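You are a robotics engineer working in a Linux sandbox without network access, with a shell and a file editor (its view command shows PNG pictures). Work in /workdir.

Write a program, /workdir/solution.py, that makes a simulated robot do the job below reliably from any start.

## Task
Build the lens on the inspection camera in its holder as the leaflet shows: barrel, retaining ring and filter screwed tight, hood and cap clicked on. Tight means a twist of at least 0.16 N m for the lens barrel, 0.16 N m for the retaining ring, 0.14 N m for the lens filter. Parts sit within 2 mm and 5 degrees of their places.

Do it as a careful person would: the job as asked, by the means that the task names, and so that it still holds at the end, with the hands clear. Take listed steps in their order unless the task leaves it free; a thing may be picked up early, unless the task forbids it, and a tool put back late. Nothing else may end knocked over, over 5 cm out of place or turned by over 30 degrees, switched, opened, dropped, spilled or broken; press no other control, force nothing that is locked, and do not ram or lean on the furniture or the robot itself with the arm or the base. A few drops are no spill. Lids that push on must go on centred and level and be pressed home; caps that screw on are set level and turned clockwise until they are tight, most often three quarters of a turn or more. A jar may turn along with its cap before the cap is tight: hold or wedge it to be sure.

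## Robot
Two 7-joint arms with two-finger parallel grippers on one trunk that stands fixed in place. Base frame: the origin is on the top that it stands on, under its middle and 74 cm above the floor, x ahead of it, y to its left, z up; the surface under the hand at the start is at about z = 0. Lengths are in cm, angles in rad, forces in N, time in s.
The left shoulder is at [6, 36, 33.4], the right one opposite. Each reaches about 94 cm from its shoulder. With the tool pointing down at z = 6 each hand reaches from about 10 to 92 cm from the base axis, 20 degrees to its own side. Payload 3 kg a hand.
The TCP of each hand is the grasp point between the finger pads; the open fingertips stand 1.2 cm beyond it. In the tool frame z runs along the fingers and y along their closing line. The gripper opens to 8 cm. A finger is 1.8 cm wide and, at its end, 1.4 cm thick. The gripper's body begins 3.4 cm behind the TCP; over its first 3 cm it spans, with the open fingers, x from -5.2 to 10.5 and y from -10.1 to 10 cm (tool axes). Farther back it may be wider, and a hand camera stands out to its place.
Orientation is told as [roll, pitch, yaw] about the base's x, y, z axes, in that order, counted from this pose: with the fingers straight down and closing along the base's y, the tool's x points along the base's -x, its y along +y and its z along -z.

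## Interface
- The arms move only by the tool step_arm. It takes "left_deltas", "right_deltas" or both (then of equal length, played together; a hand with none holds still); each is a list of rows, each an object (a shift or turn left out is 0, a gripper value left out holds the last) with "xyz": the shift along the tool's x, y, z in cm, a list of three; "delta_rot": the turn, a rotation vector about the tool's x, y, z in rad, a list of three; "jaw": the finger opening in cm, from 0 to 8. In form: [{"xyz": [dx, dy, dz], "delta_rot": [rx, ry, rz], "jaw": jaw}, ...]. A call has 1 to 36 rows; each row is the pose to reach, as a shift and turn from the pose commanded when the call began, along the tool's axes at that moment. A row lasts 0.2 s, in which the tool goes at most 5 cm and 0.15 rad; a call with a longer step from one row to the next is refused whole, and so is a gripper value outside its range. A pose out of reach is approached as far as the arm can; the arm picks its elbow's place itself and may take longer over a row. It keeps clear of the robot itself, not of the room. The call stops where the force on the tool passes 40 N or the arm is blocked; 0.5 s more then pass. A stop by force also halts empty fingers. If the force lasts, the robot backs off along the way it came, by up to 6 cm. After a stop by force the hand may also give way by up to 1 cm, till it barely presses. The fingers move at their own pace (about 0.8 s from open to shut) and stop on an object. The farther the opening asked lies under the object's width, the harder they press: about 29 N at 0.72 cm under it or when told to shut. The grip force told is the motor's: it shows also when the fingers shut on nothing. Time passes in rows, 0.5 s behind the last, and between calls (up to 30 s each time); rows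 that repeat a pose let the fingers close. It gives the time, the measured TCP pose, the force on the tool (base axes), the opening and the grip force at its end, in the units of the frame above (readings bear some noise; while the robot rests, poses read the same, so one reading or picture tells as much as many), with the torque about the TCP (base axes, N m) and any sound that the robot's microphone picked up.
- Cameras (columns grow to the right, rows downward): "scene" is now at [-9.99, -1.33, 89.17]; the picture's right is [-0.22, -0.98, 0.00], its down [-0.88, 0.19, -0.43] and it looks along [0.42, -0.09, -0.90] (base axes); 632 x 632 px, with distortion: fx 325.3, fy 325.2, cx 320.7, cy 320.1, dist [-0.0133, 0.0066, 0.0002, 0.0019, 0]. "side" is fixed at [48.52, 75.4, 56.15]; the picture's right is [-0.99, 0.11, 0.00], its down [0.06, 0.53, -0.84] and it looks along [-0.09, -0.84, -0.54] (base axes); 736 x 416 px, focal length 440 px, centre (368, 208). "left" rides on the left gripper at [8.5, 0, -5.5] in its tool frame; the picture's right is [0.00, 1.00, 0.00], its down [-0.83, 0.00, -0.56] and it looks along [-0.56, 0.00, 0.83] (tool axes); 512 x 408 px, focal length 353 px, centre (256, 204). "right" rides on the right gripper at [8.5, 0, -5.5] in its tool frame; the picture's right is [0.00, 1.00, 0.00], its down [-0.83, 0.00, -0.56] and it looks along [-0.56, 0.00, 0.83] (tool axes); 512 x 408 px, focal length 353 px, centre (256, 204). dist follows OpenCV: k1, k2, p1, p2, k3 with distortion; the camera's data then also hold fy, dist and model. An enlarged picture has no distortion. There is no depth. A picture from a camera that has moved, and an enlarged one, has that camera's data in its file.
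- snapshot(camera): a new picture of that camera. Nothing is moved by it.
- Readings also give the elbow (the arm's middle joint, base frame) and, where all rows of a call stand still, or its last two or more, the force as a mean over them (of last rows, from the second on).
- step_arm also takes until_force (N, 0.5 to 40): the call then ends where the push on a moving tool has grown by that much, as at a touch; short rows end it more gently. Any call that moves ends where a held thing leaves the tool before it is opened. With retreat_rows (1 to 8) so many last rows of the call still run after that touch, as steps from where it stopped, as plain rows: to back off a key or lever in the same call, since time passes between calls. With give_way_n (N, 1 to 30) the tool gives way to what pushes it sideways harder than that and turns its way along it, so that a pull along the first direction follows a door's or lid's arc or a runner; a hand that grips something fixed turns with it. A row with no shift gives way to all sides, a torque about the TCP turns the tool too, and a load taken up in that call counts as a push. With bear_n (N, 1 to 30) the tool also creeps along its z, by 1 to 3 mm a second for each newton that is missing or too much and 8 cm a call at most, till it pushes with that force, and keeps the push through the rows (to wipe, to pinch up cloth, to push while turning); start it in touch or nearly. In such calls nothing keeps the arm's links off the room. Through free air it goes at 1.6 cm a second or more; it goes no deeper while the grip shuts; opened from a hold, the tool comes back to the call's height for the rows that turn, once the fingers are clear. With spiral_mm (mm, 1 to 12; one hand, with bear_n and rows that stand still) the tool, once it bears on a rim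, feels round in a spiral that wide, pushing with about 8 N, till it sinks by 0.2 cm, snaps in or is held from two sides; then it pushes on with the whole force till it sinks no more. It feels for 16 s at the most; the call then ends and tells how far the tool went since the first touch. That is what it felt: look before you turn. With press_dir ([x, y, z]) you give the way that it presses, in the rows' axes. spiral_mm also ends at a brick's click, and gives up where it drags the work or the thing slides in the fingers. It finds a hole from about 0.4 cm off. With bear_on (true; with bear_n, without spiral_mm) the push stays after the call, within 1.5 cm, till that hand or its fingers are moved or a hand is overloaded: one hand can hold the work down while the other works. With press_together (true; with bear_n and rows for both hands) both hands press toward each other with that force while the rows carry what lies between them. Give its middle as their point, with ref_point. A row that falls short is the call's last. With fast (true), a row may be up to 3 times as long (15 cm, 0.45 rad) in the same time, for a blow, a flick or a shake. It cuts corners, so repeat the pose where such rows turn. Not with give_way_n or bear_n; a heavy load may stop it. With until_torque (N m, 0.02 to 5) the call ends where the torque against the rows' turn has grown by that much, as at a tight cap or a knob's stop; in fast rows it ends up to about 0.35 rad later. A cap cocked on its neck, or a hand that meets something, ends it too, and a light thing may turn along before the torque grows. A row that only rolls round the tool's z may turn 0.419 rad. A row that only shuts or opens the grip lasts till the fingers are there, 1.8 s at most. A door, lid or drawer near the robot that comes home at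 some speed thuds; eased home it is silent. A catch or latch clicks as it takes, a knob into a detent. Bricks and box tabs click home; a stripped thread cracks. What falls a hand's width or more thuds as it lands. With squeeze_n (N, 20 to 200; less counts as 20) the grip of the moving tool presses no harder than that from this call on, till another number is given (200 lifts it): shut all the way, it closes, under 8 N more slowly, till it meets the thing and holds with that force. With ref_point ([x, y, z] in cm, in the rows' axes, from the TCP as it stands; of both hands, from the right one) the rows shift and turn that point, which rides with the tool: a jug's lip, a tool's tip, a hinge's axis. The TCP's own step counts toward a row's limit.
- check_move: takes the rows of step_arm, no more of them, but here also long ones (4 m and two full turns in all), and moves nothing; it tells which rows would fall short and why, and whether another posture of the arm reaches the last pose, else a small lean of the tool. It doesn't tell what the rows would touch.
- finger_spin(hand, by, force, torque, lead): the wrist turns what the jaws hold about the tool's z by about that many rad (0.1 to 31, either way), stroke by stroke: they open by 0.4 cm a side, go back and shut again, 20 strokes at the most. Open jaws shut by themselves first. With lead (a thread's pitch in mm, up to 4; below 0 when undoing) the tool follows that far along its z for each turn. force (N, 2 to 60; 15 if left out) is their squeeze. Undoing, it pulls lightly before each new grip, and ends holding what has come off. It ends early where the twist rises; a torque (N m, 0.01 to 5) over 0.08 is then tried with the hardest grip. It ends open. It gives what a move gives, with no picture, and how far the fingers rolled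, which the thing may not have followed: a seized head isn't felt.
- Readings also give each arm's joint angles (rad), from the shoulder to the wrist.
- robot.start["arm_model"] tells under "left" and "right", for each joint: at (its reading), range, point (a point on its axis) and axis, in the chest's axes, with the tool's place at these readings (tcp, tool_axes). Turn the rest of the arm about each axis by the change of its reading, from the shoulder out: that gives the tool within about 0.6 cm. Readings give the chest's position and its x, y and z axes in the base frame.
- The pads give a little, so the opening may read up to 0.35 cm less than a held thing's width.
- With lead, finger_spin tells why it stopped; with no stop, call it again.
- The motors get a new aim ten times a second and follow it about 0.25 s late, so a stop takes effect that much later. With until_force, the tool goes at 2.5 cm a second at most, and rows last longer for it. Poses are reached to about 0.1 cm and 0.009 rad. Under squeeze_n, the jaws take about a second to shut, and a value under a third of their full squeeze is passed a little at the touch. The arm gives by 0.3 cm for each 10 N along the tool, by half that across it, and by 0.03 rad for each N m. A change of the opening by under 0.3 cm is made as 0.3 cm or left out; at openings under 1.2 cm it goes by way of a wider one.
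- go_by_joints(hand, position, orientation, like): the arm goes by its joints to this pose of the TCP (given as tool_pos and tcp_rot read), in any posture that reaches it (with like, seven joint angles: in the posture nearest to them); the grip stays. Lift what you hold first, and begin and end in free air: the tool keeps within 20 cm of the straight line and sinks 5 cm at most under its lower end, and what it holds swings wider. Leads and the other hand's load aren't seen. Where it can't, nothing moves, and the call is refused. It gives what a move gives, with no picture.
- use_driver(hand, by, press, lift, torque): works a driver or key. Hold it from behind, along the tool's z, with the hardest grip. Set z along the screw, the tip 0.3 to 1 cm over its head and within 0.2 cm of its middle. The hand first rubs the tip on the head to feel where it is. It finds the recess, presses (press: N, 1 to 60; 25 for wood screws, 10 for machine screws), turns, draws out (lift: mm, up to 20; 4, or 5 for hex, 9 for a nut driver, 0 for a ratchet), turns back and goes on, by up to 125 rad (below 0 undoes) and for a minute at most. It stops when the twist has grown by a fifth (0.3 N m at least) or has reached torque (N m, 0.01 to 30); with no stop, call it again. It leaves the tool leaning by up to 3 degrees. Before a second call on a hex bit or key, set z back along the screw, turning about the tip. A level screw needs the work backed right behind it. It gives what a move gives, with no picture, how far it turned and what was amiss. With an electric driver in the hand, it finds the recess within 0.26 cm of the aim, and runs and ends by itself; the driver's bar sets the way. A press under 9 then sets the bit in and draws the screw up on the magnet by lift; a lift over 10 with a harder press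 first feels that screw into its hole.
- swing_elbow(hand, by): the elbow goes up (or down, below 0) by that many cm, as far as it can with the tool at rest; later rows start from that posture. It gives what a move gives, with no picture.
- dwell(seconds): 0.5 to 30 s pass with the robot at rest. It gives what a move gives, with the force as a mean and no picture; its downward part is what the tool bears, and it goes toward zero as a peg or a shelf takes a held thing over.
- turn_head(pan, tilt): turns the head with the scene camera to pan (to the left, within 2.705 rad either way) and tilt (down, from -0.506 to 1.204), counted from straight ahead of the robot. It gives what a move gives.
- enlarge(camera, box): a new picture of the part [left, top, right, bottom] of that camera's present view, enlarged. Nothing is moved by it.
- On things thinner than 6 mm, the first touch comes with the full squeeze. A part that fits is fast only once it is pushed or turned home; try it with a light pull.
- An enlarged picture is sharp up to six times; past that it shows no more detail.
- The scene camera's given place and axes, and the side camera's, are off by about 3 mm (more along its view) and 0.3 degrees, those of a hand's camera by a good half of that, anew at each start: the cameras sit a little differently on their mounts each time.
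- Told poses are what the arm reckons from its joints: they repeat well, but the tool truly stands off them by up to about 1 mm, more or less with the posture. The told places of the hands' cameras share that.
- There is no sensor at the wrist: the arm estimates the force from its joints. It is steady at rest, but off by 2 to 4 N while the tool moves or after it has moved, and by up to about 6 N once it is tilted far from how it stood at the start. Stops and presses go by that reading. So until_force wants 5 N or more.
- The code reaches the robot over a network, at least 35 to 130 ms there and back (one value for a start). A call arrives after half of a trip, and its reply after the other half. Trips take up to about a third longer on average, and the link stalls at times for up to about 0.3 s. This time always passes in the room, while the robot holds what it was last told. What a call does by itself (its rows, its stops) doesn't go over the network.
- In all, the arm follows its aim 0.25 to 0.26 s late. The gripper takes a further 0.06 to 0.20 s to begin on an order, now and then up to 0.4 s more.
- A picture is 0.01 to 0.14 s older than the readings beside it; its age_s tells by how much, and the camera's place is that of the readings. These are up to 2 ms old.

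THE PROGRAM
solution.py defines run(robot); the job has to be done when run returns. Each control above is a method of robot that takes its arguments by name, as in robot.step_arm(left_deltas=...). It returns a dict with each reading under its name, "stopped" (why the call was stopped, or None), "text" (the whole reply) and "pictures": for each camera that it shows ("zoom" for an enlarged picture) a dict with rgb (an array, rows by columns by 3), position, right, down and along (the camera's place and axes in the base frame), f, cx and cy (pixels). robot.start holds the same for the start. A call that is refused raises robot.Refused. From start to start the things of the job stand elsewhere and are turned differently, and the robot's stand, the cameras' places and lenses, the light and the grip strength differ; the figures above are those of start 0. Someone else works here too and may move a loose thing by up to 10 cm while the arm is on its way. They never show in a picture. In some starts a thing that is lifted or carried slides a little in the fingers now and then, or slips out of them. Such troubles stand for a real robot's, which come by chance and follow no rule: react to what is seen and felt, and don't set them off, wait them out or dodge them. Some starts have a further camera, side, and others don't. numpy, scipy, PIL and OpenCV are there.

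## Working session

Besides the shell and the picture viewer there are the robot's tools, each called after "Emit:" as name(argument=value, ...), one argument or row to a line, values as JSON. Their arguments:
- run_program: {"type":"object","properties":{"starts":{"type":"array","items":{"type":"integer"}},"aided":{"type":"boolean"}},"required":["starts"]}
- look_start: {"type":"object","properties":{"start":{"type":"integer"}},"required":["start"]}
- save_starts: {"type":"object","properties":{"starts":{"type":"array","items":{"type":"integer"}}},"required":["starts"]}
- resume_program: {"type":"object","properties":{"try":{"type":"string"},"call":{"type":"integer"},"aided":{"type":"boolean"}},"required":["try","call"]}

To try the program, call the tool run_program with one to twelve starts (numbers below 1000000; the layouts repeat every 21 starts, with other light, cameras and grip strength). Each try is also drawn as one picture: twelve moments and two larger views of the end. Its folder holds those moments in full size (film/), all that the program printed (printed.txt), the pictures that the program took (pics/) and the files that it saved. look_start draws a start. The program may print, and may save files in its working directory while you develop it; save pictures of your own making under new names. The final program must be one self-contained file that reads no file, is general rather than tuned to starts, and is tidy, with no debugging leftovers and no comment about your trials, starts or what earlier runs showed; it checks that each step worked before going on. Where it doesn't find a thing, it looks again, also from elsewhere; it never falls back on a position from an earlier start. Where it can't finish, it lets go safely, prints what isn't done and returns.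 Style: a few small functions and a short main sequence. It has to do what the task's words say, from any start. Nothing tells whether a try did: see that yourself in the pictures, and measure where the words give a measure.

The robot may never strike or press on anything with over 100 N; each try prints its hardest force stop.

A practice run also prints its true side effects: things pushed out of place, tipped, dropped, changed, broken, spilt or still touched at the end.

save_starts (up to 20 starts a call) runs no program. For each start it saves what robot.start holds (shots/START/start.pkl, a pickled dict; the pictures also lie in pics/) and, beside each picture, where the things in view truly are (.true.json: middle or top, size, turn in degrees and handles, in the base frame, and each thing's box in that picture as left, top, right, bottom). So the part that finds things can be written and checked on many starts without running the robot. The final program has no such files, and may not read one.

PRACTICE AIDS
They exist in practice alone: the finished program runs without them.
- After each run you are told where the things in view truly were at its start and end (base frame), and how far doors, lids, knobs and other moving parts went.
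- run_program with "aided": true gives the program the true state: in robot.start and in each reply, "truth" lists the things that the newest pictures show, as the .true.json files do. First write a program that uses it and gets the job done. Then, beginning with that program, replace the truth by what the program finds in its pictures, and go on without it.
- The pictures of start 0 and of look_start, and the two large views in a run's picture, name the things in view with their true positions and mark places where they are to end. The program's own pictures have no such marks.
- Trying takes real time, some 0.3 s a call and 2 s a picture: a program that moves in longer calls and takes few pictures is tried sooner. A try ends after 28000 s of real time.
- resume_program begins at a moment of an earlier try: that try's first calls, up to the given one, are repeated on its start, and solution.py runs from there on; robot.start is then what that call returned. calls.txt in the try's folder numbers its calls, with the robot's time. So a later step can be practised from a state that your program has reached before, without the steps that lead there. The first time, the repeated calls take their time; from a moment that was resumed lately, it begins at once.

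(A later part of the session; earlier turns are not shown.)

```bash
cd /workdir && cat src/d_bench.py src/e_arm.py
```

```text
# ---------------------------------------------------------------- the bench

@dataclass
class Block:
    """A box whose edges along its z are rounded; with no width it is a cylinder."""
    middle: np.ndarray
    axes: np.ndarray
    half: tuple
    rounding: float = 0.0

    def distance(self, points):
        x, y, z = np.moveaxis(abs((points - self.middle) @ self.axes) - self.half, -1, 0)
        side = np.hypot(np.maximum(x, 0), np.maximum(y, 0)) + np.minimum(np.maximum(x, y), 0) - self.rounding
        return np.hypot(np.maximum(side, 0), np.maximum(z, 0)) + np.minimum(np.maximum(side, z), 0)


def upright(x, y, yaw, half_x, half_y, top, rounding=0.0):
    return Block(np.array([x, y, 0]), turn(yaw * UP), (half_x, half_y, top), rounding)


def body(part):
    return Block(part.middle, axes_about(part.axis), (0, 0, part.height / 2), part.radius)


def part_balls(part):
    rims = np.repeat([[part.radius, z] for z in (0, part.height / 2, part.height)], 8, 0)
    return np.column_stack([part.foot + revolve(part, rims, np.arange(24) * math.tau / 8), np.zeros(24)])


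def collide(one, other):
    """Whether both parts would have to be in the same place."""
    return any(body(a).distance(b.middle) < 0.7 or body(a).distance(part_balls(b)[:, :3]).min() < -0.7
               for a, b in ((one, other), (other, one)))


BENCH_WIDTH = 120.0
TRAY_FLOOR, TRAY_RIM, RIM_WIDTH = 0.8, 1.7, 1.3
LEAFLET_WIDTH, LEAFLET_LENGTH, LEAFLET_LEAN, LEAFLET_DEPTH = 42.0, 29.7, deg(26.5), 19.3
PIXEL = 0.2                                 # of views from the top


def top_view(z):
    xs, ys = np.arange(-4, 72, PIXEL), np.arange(-76, 76, PIXEL)
    return grid(xs, ys, [z]).reshape(len(xs), len(ys), 3)


def find_limits(pictures):
    """How far the bench's top goes to the right and to the left, from the change of colour at both its edges."""
    xs, shifts, evidence = np.arange(4, 63, 1.0), span(17, 0.25), 0
    for edge in (-BENCH_WIDTH / 2, BENCH_WIDTH / 2):
        points = grid(xs, shifts + edge, [0]).reshape(len(xs), len(shifts), 3)
        steps = np.ma.masked_invalid([p.colours(points + [0, 1, 0]) - p.colours(points - [0, 1, 0]) for p in pictures])
        steps = np.linalg.norm(np.ma.median(np.ma.median(steps, 0), 0).filled(0), axis=1)
        evidence += np.convolve(steps / steps.max(), np.ones(7), "same")
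    return shifts[evidence.argmax()] + np.array([-1, 1]) * (BENCH_WIDTH / 2 - 0.6)


def find_leaflet(pictures):
    """The middle of its lower edge and its heading, from the paper's bright border."""
    up = np.array([math.sin(LEAFLET_LEAN), 0, math.cos(LEAFLET_LEAN)])
    border = [([0, y, 0], -up) for y in np.linspace(-0.47, 0.47, 16) * LEAFLET_WIDTH]
    border += [(s * up + [0, way * LEAFLET_WIDTH / 2, 0], [0, way, 0]) for s in range(1, 16, 2) for way in (1, -1)]
    points, outward = np.moveaxis(np.array(border), 1, 0)
    best, reach = np.array([48.0, 0.0, 0.0]), np.array([16, 28, 0.25])
    for step in (1.0, 0.2):
        poses = best + grid(span(reach[0], step), span(reach[1], step), span(reach[2], step / 20))
        turned = Rotation.from_rotvec(poses[:, 2:] * UP).as_matrix().transpose(0, 2, 1)
        inside, outside = ((points + way * step * outward) @ turned + poses[:, None] * [1, 1, 0] for way in (-1, 1))
        rise = sum(np.nan_to_num(np.clip((p.colours(inside) - p.colours(outside))[..., 0], -0.3, 0.3)) for p in pictures)
        best, reach = poses[rise.sum(1).argmax()], np.array([1.2, 1.2, 0.06])
    return best


def find_trays(pictures, limits):
    """The outer rectangles of the reddish trays."""
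    points = top_view(TRAY_RIM)
    redness = np.fmin.reduce([picture.colours(points) @ [1, -1, 0] for picture in pictures])
    mask = (redness > 0.3) & (limits[0] < points[..., 1]) & (points[..., 1] < limits[1])
    trays = []
    for contour in cv2.findContours(mask.astype(np.uint8), cv2.RETR_EXTERNAL, cv2.CHAIN_APPROX_NONE)[0]:
        if cv2.contourArea(contour) * PIXEL ** 2 > 150:
            rim = points[contour[:, 0, 1], contour[:, 0, 0]]
            middle, size, yaw = cv2.minAreaRect(rim[:, :2].astype(np.float32))
            fit = least_squares(lambda v: upright(*v, 99).distance(rim) + PIXEL / 2,
                                [*middle, deg(yaw), size[0] / 2, size[1] / 2], loss="cauchy", f_scale=0.15)
            trays.append(upright(*fit.x, TRAY_RIM))
    return trays


def find_spots(picture):
    """Places where edges of all directions lie close together."""
    points = top_view(1.5)
    tones = picture.colours(points)
    seen = cv2.erode(np.isfinite(tones[..., 0]).astype(np.uint8), np.ones((7, 7)))
    field = cv2.GaussianBlur(edge_field(np.nan_to_num(tones), 0.7, 0.15) * seen[..., None], (0, 0), 1.8 / PIXEL)
    busy = field[..., 2] - np.hypot(field[..., 0], field[..., 1])
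    peaks = (busy == maximum_filter(busy, 15)) & (busy > 0.06) & (cv2.erode(seen, np.ones((29, 29))) > 0)
    return points[peaks][np.argsort(-busy[peaks])]


def ways_to_rest(part):
    """Yields sets of axes that the part may have, each with how likely that is and whether it is propped up then."""
    yield [UP], 1, False
    if part.tall or part.astray:
        along_x = part.lying(0)
        yield [turn(yaw * UP) @ along_x for yaw in np.radians(range(0, 360, 10))], 1, False
    if part.astray:
        leans = range(78, 103, 6) if part.tall else range(15, 180, 15)
        yield [-UP], 0.95, False
        yield [turn(lean * heading(yaw)) @ UP for lean, yaw in np.radians(grid(leans, range(0, 360, 15)))], 0.8, True


class Bench:
    """What stands where."""

    def __init__(self):
        self.parts = [replace(part) for part in PARTS]
        self.mount, self.built, self.trays = replace(MOUNT), [], []
        self.misses = []                    # parts as they were sought in vain
        self.limits = [-52.0, 52.0]
        self.fixtures = [upright(-3, 0, 0, 0, 0, 16, 8.5), upright(-8, 0, 0, 3, 0, 90, 5.5)]
        for y in (-36, 36):
            self.fixtures += [upright(6, y, 0, 0, 0, 28, 10.1), upright(-1, y, 0, 6, 2, 9, 7.5)]
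        self.leaflet = [upright(90, 0, 0, 48, 200, 27)]

    def learn(self, pictures):
        self.limits = find_limits(pictures)
        self.trays = find_trays(pictures, self.limits)
        x, y, yaw = find_leaflet(pictures)
        axes = turn(yaw * UP) @ turn([0, LEAFLET_LEAN, 0])
        self.leaflet = [Block([x, y, 0] + axes[:, 0] * 6.5, axes, (7, LEAFLET_WIDTH / 2 + 0.5, LEAFLET_LENGTH + 0.5)),
                        upright(x + LEAFLET_DEPTH + 20, 0, 0, 20, 200, 200)]

    def floor(self, points):
        """The points moved onto the mat or the tray under them."""
        points = points * [1, 1, 0]
        within = sum((tray.distance(points) < -RIM_WIDTH / 2 for tray in self.trays), 0 * points[..., 0])
        return points + np.multiply.outer(within * TRAY_FLOOR, UP)

    def at_rest(self, part):
        """The part as it would rest on the mat or the tray under it."""
        return part.resting(self.floor(part.middle), part.settled(part.axis))

    def is_propped(self, part):
        rest = self.at_rest(part)
        return abs(rest.middle[2] - part.middle[2]) > 0.2 or rest.axis @ part.axis < math.cos(deg(4))

    def furniture(self):
        wall, next_bench = upright(0, self.limits[0] - 20, 0, 200, 20, 200), upright(0, self.limits[1] + 22, 0, 200, 20, 12)
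        return [*self.fixtures, *self.leaflet, wall, next_bench]

    def obstacles(self, but=()):
        blocks = self.furniture()
        for tray, way in itertools.product(self.trays, (1, -1)):
            for along in np.eye(3)[:2]:
                middle = tray.middle + tray.axes @ (way * along * tray.half - way * along * RIM_WIDTH / 2)
                blocks.append(Block(middle, tray.axes, np.where(along, RIM_WIDTH / 2, tray.half)))
        if self.mount.foot is not None and self.mount not in but:
            steps = (6.3, 0.8), (4.7, 2.3), (3.6, 5.2), (3, self.lens_height())
            blocks += [upright(*self.mount.foot[:2], 0, 0, 0, top, radius) for radius, top in steps]
        return blocks + [body(part) for part in self.loose() if part.foot is not None and part not in but]

    def clearance(self, balls, but=(), above=0.12):
        """How far balls (x, y, z, radius) stay from everything, as the least over their last axis."""
        points, radii = balls[..., :3], balls[..., 3]
        middle = points.reshape(-1, 3).mean(0)
        near = (np.linalg.norm(points - middle, axis=-1) + radii).max() + 2
        free = np.min([block.distance(points) for block in self.obstacles(but) if block.distance(middle) < near] + [radii + 2], 0)
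        return (np.where(points[..., 2] - radii < self.floor(points)[..., 2] + above, -1, free) - radii).min(-1)

    def loose(self):
        return [part for part in self.parts if part not in self.built]

    def named(self, name):
        return next(part for part in self.parts if part.name == name)

    def lens_height(self):
        return max(part.seat + part.height for part in (self.mount, *self.built))

    def front(self):
        """The part that the next one has to enter or pass over."""
        return [part for part in (self.mount, *self.built) if part.seat + part.height > self.lens_height() - 0.3][-1]

    def near_lens(self, part, reach):
        return part.foot is not None and apart(part.middle, self.mount.foot) < reach

    def in_sight(self, point, eye):
        """Whether a part can lie there and be seen; the leaflet's drawings are no parts."""
        return (min(block.distance(point) for block in self.furniture()) > 0.5
                and self.leaflet[0].distance(np.linspace(point, eye, 30)).min() > 0)

    def guesses(self, part, spot, picture, reach):
        """Yields the part as it best fits the picture around this spot, in each way that it may rest, with a score."""
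        spot, steps = spot * [1, 1, 0], span(reach, 0.15)
        shifts = self.floor(spot + grid(steps, steps, [0])) - spot
        if part is self.mount:
            shifts[:, 2] = part.seat
        for axes, likely, propped in ways_to_rest(part):
            guesses = [part.resting(spot, axis) for axis in axes]
            seen, score = recognise(guesses, picture, shifts, **LOOSELY if propped else {})
            if propped and score > 0.15:
                seen, score = polish(seen, score, picture, self.floor(seen.middle)[2])
                prop = min(block.distance(seen.middle) for block in self.obstacles([part]))
                score *= 1 if prop < max(part.radius, part.height / 2) + 0.3 else 0.65
            elif part is not self.mount:
                seen = self.at_rest(seen)
            if part.ends_alike and seen.axis @ (UP + 3 * (UP if part.axis is None else part.axis)) < 0:
                seen = seen.turned(-seen.axis)
            yield seen, score * likely * self.in_sight(seen.middle, picture.position)

    def lose(self, part):
        self.misses.append(replace(part))
        part.move_to(None)

    def trust(self, seen):
        return 0.5 ** sum(miss.name == seen.name and apart(miss.middle, seen.middle) < 3 for miss in self.misses)

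    def assign(self, sightings):
        """Gives each loose part one of the places where something was seen, so that all together fit best."""
        parts, places, best = self.loose(), [], {}
        for part, seen, score in sorted(sightings, key=lambda sighting: -sighting[2]):
            if score > 0.15 and not self.near_lens(seen, 5):
                k = next((k for k, place in enumerate(places) if collide(place, seen)), len(places))
                places[k:k + 1] = places[k:k + 1] or [seen]
                best.setdefault((part, k), (seen, score * self.trust(seen)))
        scores = [[best.get((part, k), (None, 0))[1] for k in range(len(places) + len(parts))] for part in parts]
        for part, k in zip(parts, linear_sum_assignment(scores, maximize=True)[1]):
            if (part, k) in best:
                part.move_to(best[part, k][0])


# ---------------------------------------------------------------- arms

CAMERA_PLACE = np.array([8.5, 0.0, -5.5])
CAMERA_AXES = turn([0, -0.5974, 0]) @ np.array([[0.0, -1.0, 0.0], [1.0, 0.0, 0.0], [0.0, 0.0, 1.0]])
TIP = 1.2                                   # the fingertips' end beyond the TCP
PALM = 3.4                                  # the gripper's body behind it
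SQUEEZE = 25                                # N
ELBOW, WRIST = 2, 4                         # the joints that swing the elbow aside and turn the wrist about the forearm
KINDS = np.array([(ELBOW, 0), (ELBOW, 1.5), (ELBOW, -1.5), (WRIST, 2.6), (WRIST, -2.6), (WRIST, 2), (WRIST, -2)])


def hand_balls(jaw):
    """Points of the hand in the tool's frame, each with the room that it needs."""
    fingers = [(x, way * (jaw / 2 + y * thick), z, 0) for x in (-0.9, 0, 0.9) for y in (0, 0.5, 1) for way in (1, -1)
               for z, thick in ((TIP, 1.4), (0, 1.45), (-1, 1.8), (-2.2, 2.4))]
    body = [(x, y, z, 0.5) for x, z in ((-2.1, -3.8), (2.1, -3.8), (-2.8, -8), (2.8, -8)) for y in np.linspace(-9.8, 9.8, 11)]
    boxes = [(x, y, z, 0.45) for x, front in ((-4.95, -5), (7, -5.8), (10.1, -5.9)) for y in (-1.8, 1.8) for z in (front, -9.3)]
    return np.array([*fingers, *body, *boxes, (5, 0, -7, 2.2), (0, 7, -13, 3.5), (0, -7, -13, 3.5)])


def placed(balls, poses):
    """The tool's balls at each of these poses."""
    p, R = (np.array(values) for values in zip(*poses))
    return np.dstack([p[:, None] + balls[:, :3] @ R.transpose(0, 2, 1), np.tile(balls[:, 3], (len(p), 1))])


def line(start, end, step=3.0):
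    """Poses after start up to end, on a straight line."""
    (p0, R0), (p, R) = start, end
    w = rotvec(R0.T @ R)
    n = math.ceil(max(np.linalg.norm(p - p0) / step, np.linalg.norm(w) / 0.14, 1))
    return [(p0 + (p - p0) * k / n, R0 @ turn(w * k / n)) for k in range(1, n + 1)]


def divided(postures, step):
    """The postures after the first, with as many between them as keeps each joint's steps so small."""
    return np.concatenate([np.linspace(a, b, math.ceil(abs(b - a).max() / step + 1e-6) + 1)[1:]
                           for a, b in zip(postures, postures[1:])])


def raised(pose, by):
    return pose[0] + by * UP, pose[1]


class Linkage:
    """An arm's kinematics; postures are rows of joint angles, not a number where there is none."""

    def __init__(self, start, name):
        self.side = 1 if name == "left" else -1
        self.model = {key: np.array(value) for key, value in start["arm_model"][name].items()}
        self.chest = np.array(start["chest position"])
        self.shoulder = self.model["point"][0] + self.chest

    def bearing(self, p):
        return math.atan2(p[1] - self.shoulder[1], p[0] - self.shoulder[0])

    def facing(self, p, twist=0.0):
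        """The tool's axes, fingers down, at p; with no twist the camera is on the shoulder's side."""
        return tool_axes(self.bearing(p) + self.side * twist)

    def twist(self, p, R):
        return math.remainder(self.side * (yaw_of(R) - self.bearing(p)), math.tau)

    def chain(self, postures):
        """The joints' places and axes and the tool's poses."""
        turns = (postures - self.model["at"]).T[..., None] * self.model["axis"][:, None]
        turns = Rotation.from_rotvec(turns.reshape(-1, 3)).as_matrix().reshape(7, -1, 3, 3)
        R, t, places, axes = np.tile(np.eye(3), (len(postures), 1, 1)), self.chest, [], []
        for axis, place, step in zip(self.model["axis"], self.model["point"], turns):
            places.append(R @ place + t)
            axes.append(R @ axis)
            R = R @ step
            t = places[-1] - R @ place
        return np.array(places), np.array(axes), R @ self.model["tcp"] + t, R @ self.model["tool_axes"].T

    def poses(self, postures):
        return list(zip(*self.chain(postures)[2:]))

    def solve(self, p, R, postures, fixed=-1):
        """The postures near these that reach the pose while the fixed joint stays."""
        free = np.arange(7) != np.reshape(fixed, (-1, 1, 1))
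        for _ in range(20):
            places, axes, tcp, tool = self.chain(postures)
            error = np.hstack([(p - tcp) / 100, rotvec(R @ tool.transpose(0, 2, 1))])[..., None]
            there = np.linalg.norm(error, axis=1) < 0.002
            if there.all():
                break
            J = np.dstack([np.cross(axes, tcp - places) / 100, axes]).transpose(1, 2, 0) * free
            step = (J.transpose(0, 2, 1) @ np.linalg.solve(J @ J.transpose(0, 2, 1) + 1e-4 * np.eye(6), error))[..., 0]
            step *= ~there / np.maximum(1, 2 * abs(step).max(1, keepdims=True))
            postures = np.clip(postures + step, *(self.model["range"] + [0.04, -0.04]).T)
        return np.where(there, postures, np.nan)

    def postures(self, path):
        """For each kind of posture that can follow the path, its postures along it: the elbow up, or the wrist turned."""
        (p, R), (fixed, wrist) = path[0], KINDS.T
        first, middle = -self.side * self.bearing(p - 21 * R[:, 2]), self.model["range"][6].mean()
        last = (self.side * yaw_of(R) + first - wrist - middle + math.pi) % math.tau + middle - math.pi
        seeds = np.column_stack(np.broadcast_arrays(first, 0.2, 0, 2.6, wrist, 0.3, last))
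        result = self.solve(p, R, seeds, fixed)[:, None]
        for pose in path[1:]:
            result = result[np.isfinite(result[:, -1, 0])]
            if len(result):
                result = np.hstack([result, self.solve(*pose, result[:, -1])[:, None]])
        return result[np.isfinite(result[:, -1, 0])]

    def link_balls(self, postures):
        """Balls that hold the arm from its elbow to the hand."""
        places, axes, tcp, R = self.chain(postures)
        elbow, wrist, forearm, inward, along = places[3], places[4], -self.side * axes[4], -self.side * axes[5], R[..., 2]
        return np.stack([np.column_stack([middle, np.full(len(tcp), radius)]) for middle, radius in (
            (elbow + 5.5 * axes[3], 6), (elbow - 5.5 * axes[3], 6), (wrist - 34 * forearm, 6), (wrist - 25 * forearm, 6),
            (wrist - 14 * forearm + 7 * inward, 5), (wrist + 7.5 * inward, 6), (wrist, 5.7),
            (tcp - 13 * along, 5), (tcp - 19 * along, 5.5), (tcp - 25 * along, 5.5))], 1)

    def own_room(self, postures):
        """How far the wrist and the hand stay from the arm's own shoulder."""
        (places, axes, *_), balls = self.chain(postures), self.link_balls(postures)[:, 3:]
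        return np.min([np.linalg.norm(balls[..., :3] - (places[1] + aside * axes[1])[:, None], axis=-1) - balls[..., 3]
                       for aside in (7, -7)], (0, 2)) - 6


class Arm(Linkage):
    """One arm with its gripper and hand camera."""

    def __init__(self, robot, name, readings):
        super().__init__(robot.start, name)
        self.robot, self.name, self.readings = robot, name, readings
        self.camera_error = np.zeros(6)
        self.mount = None                   # the mount's top by this arm's reckoning
        self.offsets = [np.zeros(3)]
        self.aim = self.pose()
        self.load = None                    # what it holds, posed in the tool's frame
        self.trail = []                     # the postures by which it came
        self.snapped = False
        p = self.shoulder * [1, 1, 0] + ([40, 14, 37] if name == "left" else [43, 3, 37])
        self.home = p, self.facing(p)

    def read(self, what):
        return np.array(self.readings[f"{self.name}_{what}"])

    def pose(self):
        R = Rotation.from_euler("xyz", self.read("tcp_rot")).as_matrix() @ tool_axes(0)
        return self.read("tool_pos") + np.median(self.offsets[-5:], 0), R

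    def call(self, control, **arguments):
        try:
            reply = getattr(self.robot, control)(**arguments)
        except self.robot.Refused as refusal:
            raise Trouble(f"a move was refused: {refusal}")
        self.readings.update(reply)
        self.snapped |= "snap" in str(reply.get("heard"))
        return reply

    # -- pictures

    def picture(self, point=None, radius=None):
        """The whole view, or the enlarged surroundings of a point."""
        if point is None:
            told = self.robot.snapshot(camera=self.name)["pictures"][self.name]
        else:
            view = self.view(*self.pose())
            half = np.clip(view.scale(point) * radius, 20, 204) * np.array([512 / 408, 1])
            middle = np.clip(view.project(point), half, [512, 408] - half)
            box = [int(round(v)) for v in (*(middle - half), *(middle + half))]
            told = self.robot.enlarge(camera=self.name, box=box)["pictures"]["zoom"]
        axes = np.stack([told["right"], told["down"], told["along"]], 1)
        tcp = told["position"] - axes @ CAMERA_AXES.T @ CAMERA_PLACE
        self.offsets.append(tcp - self.read("tool_pos"))
        picture = Picture(np.array(told["position"]), axes, told["f"], (told["cx"], told["cy"]), told["rgb"])
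        return picture.corrected(self.camera_error)

    def view(self, p, R):
        """The camera as it would stand at this pose of the tool."""
        return Picture(p + R @ CAMERA_PLACE, R @ CAMERA_AXES, 353.0, (256, 204)).corrected(self.camera_error)

    # -- moves

    def rows(self, path):
        p0, R0 = self.aim
        return [{"xyz": list(R0.T @ (p - p0)), "delta_rot": list(rotvec(R0.T @ R))} for p, R in path]

    def objections(self, path):
        return self.robot.check_move(**{f"{self.name}_deltas": self.rows(path)})["text"]

    def follow(self, path, step=4.5, jaw=None, **options):
        """Goes along a path; returns why it was stopped, if it was."""
        dense = [pose for start, end in zip([self.aim, *path], path) for pose in line(start, end, step)]
        for first in range(0, len(dense), 36):
            part = dense[first:first + 36]
            rows = self.rows(part)
            if jaw is not None:
                rows[0]["jaw"] = jaw
            stopped = self.call("step_arm", **{f"{self.name}_deltas": rows}, **options)["stopped"]
            self.settle(None if stopped else part[-1])
            if stopped:
                return stopped
        return None

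    def settle(self, aim=None):
        """Keeps track of the commanded pose, which the measured one follows only roughly."""
        p, R = self.pose()
        if aim is None or np.linalg.norm(p - aim[0]) > 0.3:
            self.aim = p, R
        else:
            self.aim = aim[0] + 0.3 * (p - aim[0]), turn(0.3 * rotvec(R @ aim[1].T)) @ aim[1]

    def go(self, path, **options):
        """Goes along a path through free air and checks that it arrived."""
        stopped = self.follow(path, **options)
        if stopped or np.linalg.norm(self.pose()[0] - path[-1][0]) > 1:
            raise Trouble(f"the {self.name} hand did not arrive: {stopped or 'out of reach'}")

    def swing(self, postures, goal):
        """Goes by its joints through these postures to the goal, in shorter legs where long ones are refused.
        Returns whether it got there."""
        legs = list(divided(postures, 1.2))
        while legs:
            p, R = self.poses(legs[0][None])[0] if legs[1:] else goal
            angles = Rotation.from_matrix(R @ tool_axes(0).T).as_euler("xyz")
            try:
                reply = self.call("go_by_joints", hand=self.name, position=list(p), orientation=list(angles), like=list(legs[0]))
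            except Trouble:
                log("  refused", p, legs[0])  #dev
                left = legs[0] - self.read("joint angles")
                if abs(left).max() < 0.3:
                    return False
                legs.insert(0, legs[0] - left / 2)
                continue
            self.settle((p, R))
            if "robot's body" in (reply["stopped"] or ""):
                return False
            if reply["stopped"]:
                raise Trouble(f"the {self.name} arm was stopped: {reply['stopped']}")
            self.trail = [*self.trail[-7:], legs.pop(0)]
        return True

    def home_in(self, pose):
        """Takes up what the arm fell short of a pose."""
        for _ in range(2):
            miss = (pose[0] - self.pose()[0]) * [1, 1, 0]
            if np.linalg.norm(miss) > 0.05:
                self.go([(self.aim[0] + miss, pose[1])])

    def rise(self, by, **options):
        self.go([raised(self.aim, by)], step=2, **options)

    def grip(self, jaw, **options):
        self.follow([self.aim], jaw=jaw, **options)

    def open(self):
        if self.read("finger_gap") < 7.8:
            self.grip(8)

    def spin(self, **arguments):
        before = self.aim  #dev
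        reply = self.call("finger_spin", hand=self.name, **arguments)
        self.settle()
        log("  spin", reply["fingers rolled"], reply["strokes"], self.pose()[0] - before[0], self.read("tcp_rot")[:2] * 100)  #dev
        return reply

    # -- the load

    def holds(self, fully=False):
        """Whether the fingers' gap fits the load: at its full width, or else also at its narrower end."""
        return self.load.width - (0.4 if fully else 1.1) < self.read("finger_gap") < 2 * self.load.radius + 0.2

    def grasp(self, part):
        """Shuts the fingers on the part, which they swivel on the bench and centre."""
        self.grip(0, squeeze_n=SQUEEZE)
        log("  gap", self.read("finger_gap"), self.read("grasp_force"))  #dev
        p, R = self.pose()
        lever = np.cross(part.axis, UP) @ R[:, 1]
        self.hold(part.swung(UP * (part.axis @ R[:, 1]) * lever / (lever ** 2 + 0.05), p))
        self.load = self.load.centred()
        if not self.holds():
            raise Trouble(f"the fingers missed the {part.name}")

    def release(self, jaw):
        self.load = None
        self.grip(jaw)

    def hold(self, part):
        """Notes where the part sits in the hand."""
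        p, R = self.pose()
        self.load = part.at(R.T @ (part.foot - p), R.T @ part.axis)

    def carried(self):
        p, R = self.pose()
        return self.load.at(p + R @ self.load.foot, R @ self.load.axis)

    def bringing(self, foot, R):
        """The tool's pose with these axes that brings the load's foot there."""
        return foot - R @ self.load.foot, R

    def righted(self, R, axis=UP):
        """The axes nearest to R that give the load this axis."""
        return aligning(R @ self.load.axis, axis) @ R
```

```bash
cd /workdir && cat src/f_plan.py
```

```text
# ---------------------------------------------------------------- planning

FREE_POSTURES = ((-0.2, 0, 2.8, 0, 0.55, 0), (-0.3, 0, 2.3, 0, 1.15, 0))     # from the second joint on; the hand is low, or high


def standing(part):
    return part.axis[2] > 0.7


def end_grasps(part):
    """Yields the tool's poses on a part that rests on an end, each with how awkward it is."""
    up = part.axis * np.sign(part.axis[2])
    base, frame = part.middle - part.height / 2 * up, aligning(UP, up)
    for yaw, tilt in np.radians(grid(range(0, 360, 10), (0, -32, -25, -18, -10, 10, 20, 33, 42, 48, 52, 57))):
        R = frame @ tool_axes(yaw, tilt)
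        if abs(R[2, 1]) < 0.2:
            tips = max(part.grip - 0.15 * (tilt != 0), 0.25) if standing(part) else 0.25
            under_palm = part.height - (PALM - 0.6 - part.radius * abs(math.sin(tilt))) / math.cos(tilt)
            height = max(tips + TIP * math.cos(tilt) + 0.9 * abs(math.sin(tilt)), under_palm)
            back = 0.5 * (tilt > 0.7) * heading(yaw)        # so the pads' lowest corners meet the part's middle
            awkward = (3 + 2 * abs(tilt)) * (tilt != 0) if standing(part) else 2 + 3 * (deg(-30) < tilt < deg(50))
            yield (base + frame @ (height * UP + back), R), awkward
            if tilt == 0 and base[2] + height - TIP < TRAY_RIM < base[2] + part.height - 0.2:
                yield (base * [1, 1, 0] + (TRAY_RIM + TIP + 0.05) * UP, tool_axes(yaw)), awkward + 3.5


def side_grasps(part):
    """The same for a part that lies on its side."""
    level, hand = tool_axes(math.atan2(part.axis[1], part.axis[0])), hand_balls(8)[:, :3]
    for end, lean, roll, skew in np.radians(grid((0, 180), (-30, -15, 0, 15, 30, 45, 52), (0, -18, 18), (0, -25, 25))):
        R = turn(skew * UP) @ turn(roll * part.axis) @ turn(-lean * np.cross(part.axis, UP)) @ turn(end * UP) @ level
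        if part.tall:                                       # a leaning palm has to clear the end
            places = [2.5, part.height / 2, part.height - 2] if abs(lean) < 0.3 else [part.height - 2 if lean > 0 else 2]
        else:
            places = [] if skew else [part.shoulder / 2]
        for along in places:
            p = part.foot + along * part.axis - abs(roll) * 1.5 * R[:, 2]
            stays_down = ((p + hand @ R.T - part.foot) @ part.axis).min() < 1 if part.tall else lean < 0.5
            awkward = 2.95 + (part.height - along) / 4 - 2 * lean + 4 * abs(roll) + 4 * abs(skew) + 2 * stays_down
            yield (p, R), awkward
            if not part.tall:
                yield (p + 0.7 * UP, R), awkward + 2


def grasps(part):
    """A grasp's awkwardness is 0 if it can build the part in, and under 2.5 if it can turn it toward standing."""
    return end_grasps(part) if abs(part.axis[2]) > 0.7 else side_grasps(part)


def setting(arm, place, R):
    """The pose with these axes that sets the load on the place, and how far it falls where the hand cannot get so low."""
    pose = arm.bringing(arm.load.resting(place, R @ arm.load.axis).foot, R)
    balls = placed(hand_balls(arm.load.jaw), [pose])[0]
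    fall = max(0, place[2] + 0.1 - min(balls[:, 2] - balls[:, 3]))
    return raised(pose, fall), fall


def attitudes(arm):
    """The tool's axes that leave the load standing, or tipping onto its foot; else lying, or upside down."""
    load = arm.load
    axes = [turn([0, lean, 0]) @ UP for lean in np.radians([0] if load.tall else [0, 20, -20, 35, -35])]
    holds = [arm.righted(tool_axes(0), axis) for axis in (*axes, load.lying(0), load.lying(math.pi), -UP)]
    return [R for R in holds if R[2, 2] < 0 and setting(arm, np.zeros(3), R)[1] < (0.2 if load.tall else 0.9)]


def withdrawn(pose, by=6):
    """The pose drawn back along the fingers, from where the hand's camera looks at the grasp's place."""
    return raised((pose[0] - by * pose[1][:, 2], pose[1]), by / 4)


class Planner:
    """Finds grasps, places and paths at which the whole arm is clear of the bench and the other arm."""

    def __init__(self, bench, arms):
        self.bench, self.arms = bench, arms
        self.whim = 0                       # grows with each failed try, and varies the choices

    def hand_room(self, load, poses, jaw, but=(), above=0.12):
        balls = np.r_[hand_balls(jaw), part_balls(load)] if load else hand_balls(jaw)
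        return self.bench.clearance(placed(balls, poses), but, above)

    def link_room(self, arm, postures):
        other, balls = self.arms[arm is self.arms[0]], arm.link_balls(postures)
        hand = np.array([(0, 0, -1, 5.5), (0, 7, -6, 5), (0, -7, -6, 5), (8, 0, -7, 4.5), (-3, 0, -7, 4)])
        others = np.r_[other.link_balls(other.read("joint angles")[None])[0], placed(hand, [other.aim])[0]]
        own = np.hstack([balls, placed(hand, arm.poses(postures))])[:, :, None]
        between = np.linalg.norm(own[..., :3] - others[:, :3], axis=-1) - own[..., 3] - others[:, 3]
        shy = 3.7 - 1.3 * min(self.whim, 2)                 # nearer than that, the arm often refuses to go
        return np.min([self.bench.clearance(balls), between.min((1, 2)) - 2, arm.own_room(postures) - shy], 0)

    def postures(self, arm, path):
        """The postures at the path's start from which the arm's links stay clear along it."""
        return [along[0] for along in arm.postures(path) if self.link_room(arm, along).min() > 0]

    def ladder(self, arm, posture, jaw):
        """Ever higher postures over this one; farther out, or with a straighter wrist, where that is needed."""
        rungs = [posture]
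        straighter, fixed, ahead, outward = grid([0, 1], [ELBOW, WRIST], [0, 1], range(0, 12, 2)).T
        for rise in (3, 4, 5, 7, 10):
            seeds = np.tile(rungs[-1], (len(fixed), 1))
            seeds[:, WRIST + 1] *= 1 - 0.7 * straighter
            _, _, (p, *_), R = arm.chain(seeds)
            shifts = outward[:, None] * np.where(ahead[:, None], heading(0), heading(arm.bearing(p)))
            higher = arm.solve(p + rise * UP + shifts, R, seeds, fixed)
            solved = np.isfinite(higher[:, 0])
            if solved.any():
                room = np.minimum(self.hand_room(arm.load, arm.poses(higher[solved]), jaw), self.link_room(arm, higher[solved]))
                rungs.append(higher[solved][np.argmax(np.minimum(room, 1.8) - (outward / 20 + straighter / 2)[solved])])
        return rungs[1:]

    def detours(self, arm, posture, jaw):
        """Postures by which the arm may leave this one: upward, swung aside, and with the hand in free air."""
        rungs, first = self.ladder(arm, posture, jaw), -arm.side * arm.bearing(arm.poses(posture[None])[0][0])
        free = [np.r_[first + aside, rest] for aside in (0, -0.5, 0.5) for rest in FREE_POSTURES]
        swung = [np.r_[rung[0] + aside, rung[1:]] for rung in rungs[-1:] for aside in (-0.6, 0.6)]
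        turned = [np.r_[q[:WRIST], posture[WRIST], 0, posture[-1]] for q in free[::2] if abs(posture[WRIST]) > 1]
        return [*rungs, *free, *swung, *turned]

    def route(self, arm, goal, jaw, height):
        """The postures of a short, clear way to this one, or None. Only near its ends may it be tight or under that height."""
        start = arm.read("joint angles")
        ends = arm.poses(np.array([start, goal]))
        tight, links = self.hand_room(arm.load, ends, jaw), min(0, self.link_room(arm, start[None])[0] - 0.3)
        nodes = [start, goal, *arm.trail, *self.detours(arm, start, jaw), *self.detours(arm, goal, jaw)]

        def clear(a, b):
            postures = divided([nodes[a], nodes[b]], 0.05)
            poses = arm.poses(postures)
            off = np.array([[np.linalg.norm(p - end) for end, _ in ends] for p, _ in poses])
            needed = np.minimum(1.5, (tight + 0.05 * off).min(1)) - 0.15
            room = self.hand_room(arm.load, poses, jaw, above=np.minimum(height, 1 + off.min(1, keepdims=True) / 4))
            return (room > needed).all() and self.link_room(arm, postures).min() > links

        queue, reached = [(0, 0, [1])], set()
        while queue:
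            _, length, way = heapq.heappop(queue)
            if way[0] not in reached and (len(way) == 1 or clear(*way[:2])):
                if way[0] == 0:
                    return [nodes[k] for k in way]
                reached.add(way[0])
                for k, node in enumerate(nodes):
                    longer = length + 0.2 + np.linalg.norm(node - nodes[way[0]])
                    heapq.heappush(queue, (longer + np.linalg.norm(node - start), longer, [k, *way]))
        return None

    def picks(self, part, arms, last_used=None):
        """Ways to take the part, the best first, as (arm, pose, jaw, awkwardness)."""
        centred, awkward = zip(*grasps(part))
        awkward = np.add(awkward, self.bench.is_propped(part))
        choices, width = [], 2 * part.radius
        for jaw, aside, fuss in ((part.jaw, 0, 0), (width + 0.7, 0, 0.7), (8, 3.65 - part.radius, 2), (8, part.radius - 3.65, 2)):
            poses = [(p + aside * R[:, 1], R) for p, R in centred]
            rooms = np.min([self.hand_room(None, [raised(pose, by) for pose in poses], opening, [part])
                            for by, opening in ((0, width), (0, jaw), (2.5, jaw), (5, jaw))], 0)
            if aside:                                       # the closing fingers shove the part that far
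                shoved = [part_balls(part) + [*(aside * R[:, 1] + 0.3 * UP), 0] for _, R in centred]
                rooms = np.minimum(rooms, self.bench.clearance(np.array(shoved), [part], 0))
            for arm, (pose, room, extra) in itertools.product(arms, zip(poses, rooms, awkward)):
                wrist = np.linalg.norm(pose[0] - 21 * pose[1][:, 2] - arm.shoulder)
                if room > 0.03 and 14 < wrist < 78:
                    cost = extra + fuss + 2.5 * max(0, 0.9 - room) + 2 * (room < 0.15) + abs(arm.twist(*pose)) / 5
                    cost += wrist / 40 + (wrist < 33) + 0.2 * (arm is not last_used)
                    cost += self.whim / 3 * math.cos(yaw_of(pose[1]) - 2.4 * self.whim)
                    choices.append((cost, (arm, pose, jaw, extra)))
        return [choice for _, choice in sorted(choices, key=lambda choice: choice[0])]

    def places(self, arm):
        """Free places on the bench at which this arm can take its load from above, the nearest first."""
        places = self.bench.floor(grid(np.arange(10, 60, 2.0), np.arange(-56, 57, 2.0), [0]))
        room = np.min([block.distance(places + 0.5 * UP) for block in self.bench.obstacles()], 0) - arm.load.radius
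        space = np.min([block.distance(places + 6 * UP) for block in self.bench.furniture()], 0)
        reach, from_lens, from_hand = (np.linalg.norm((places - p)[:, :2], axis=1)
                                       for p in (arm.shoulder, self.bench.mount.foot, arm.aim[0]))
        across = arm.side * (arm.shoulder[1] - places[:, 1]) > 0.92 * reach         # there the trunk is in the arm's way
        good = (room > 1.2) & (space > 6) & (29 < reach) & (reach < 62) & (from_lens > 15) & (from_hand > 3) & ~across
        cost = from_hand / 10 - np.minimum(room, 4.5) - np.minimum(places[:, 0], 24) / 5
        cost += self.whim * np.cos(places[:, 1] / 3 + 2.4 * self.whim)
        return places[good][np.argsort(cost[good])]

    def within_reach(self, part, arms=None, awkward=math.inf, among=150):
        """Whether the part can be taken with a grasp less awkward than that."""
        poses = [(arm, pose) for arm, pose, _, extra in self.picks(part, arms or self.arms) if extra < awkward]
        return any(self.postures(arm, [withdrawn(pose), pose]) for arm, pose in poses[:among])

    def will_be_barred(self, part):
        """Whether the part can be taken now, but not when its turn has come."""
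        later = copy.copy(self.bench)
        later.built = later.parts[:later.parts.index(part)]
        return not Planner(later, self.arms).within_reach(part) and self.within_reach(part)

    def rests(self, arm):
        """Yields places for the load where it is better to take, each with the pose that sets it down there."""
        for axes, place in itertools.product(attitudes(arm), self.places(arm)[:120]):
            for twist in np.radians([0, -30, 30, -60, 60, -90, 90, -120, 120, -150, 150, 180]):
                R = turn(UP * (arm.bearing(place) + arm.side * twist - yaw_of(axes))) @ axes
                part, (pose, _) = arm.load.resting(place, arm.load.settled(R @ arm.load.axis)), setting(arm, place, R)
                rooms = (self.hand_room(load, [raised(pose, by), withdrawn(pose)], part.jaw) for load, by in ((None, 0.1), (arm.load, 0.6)))
                if all(room.min() > 0.6 for room in rooms) and self.postures(arm, [pose]):
                    if self.within_reach(part, [arm], 0.1 if standing(part) else 2.5, 30):
                        yield part, pose
                    elif standing(part):
                        break
```

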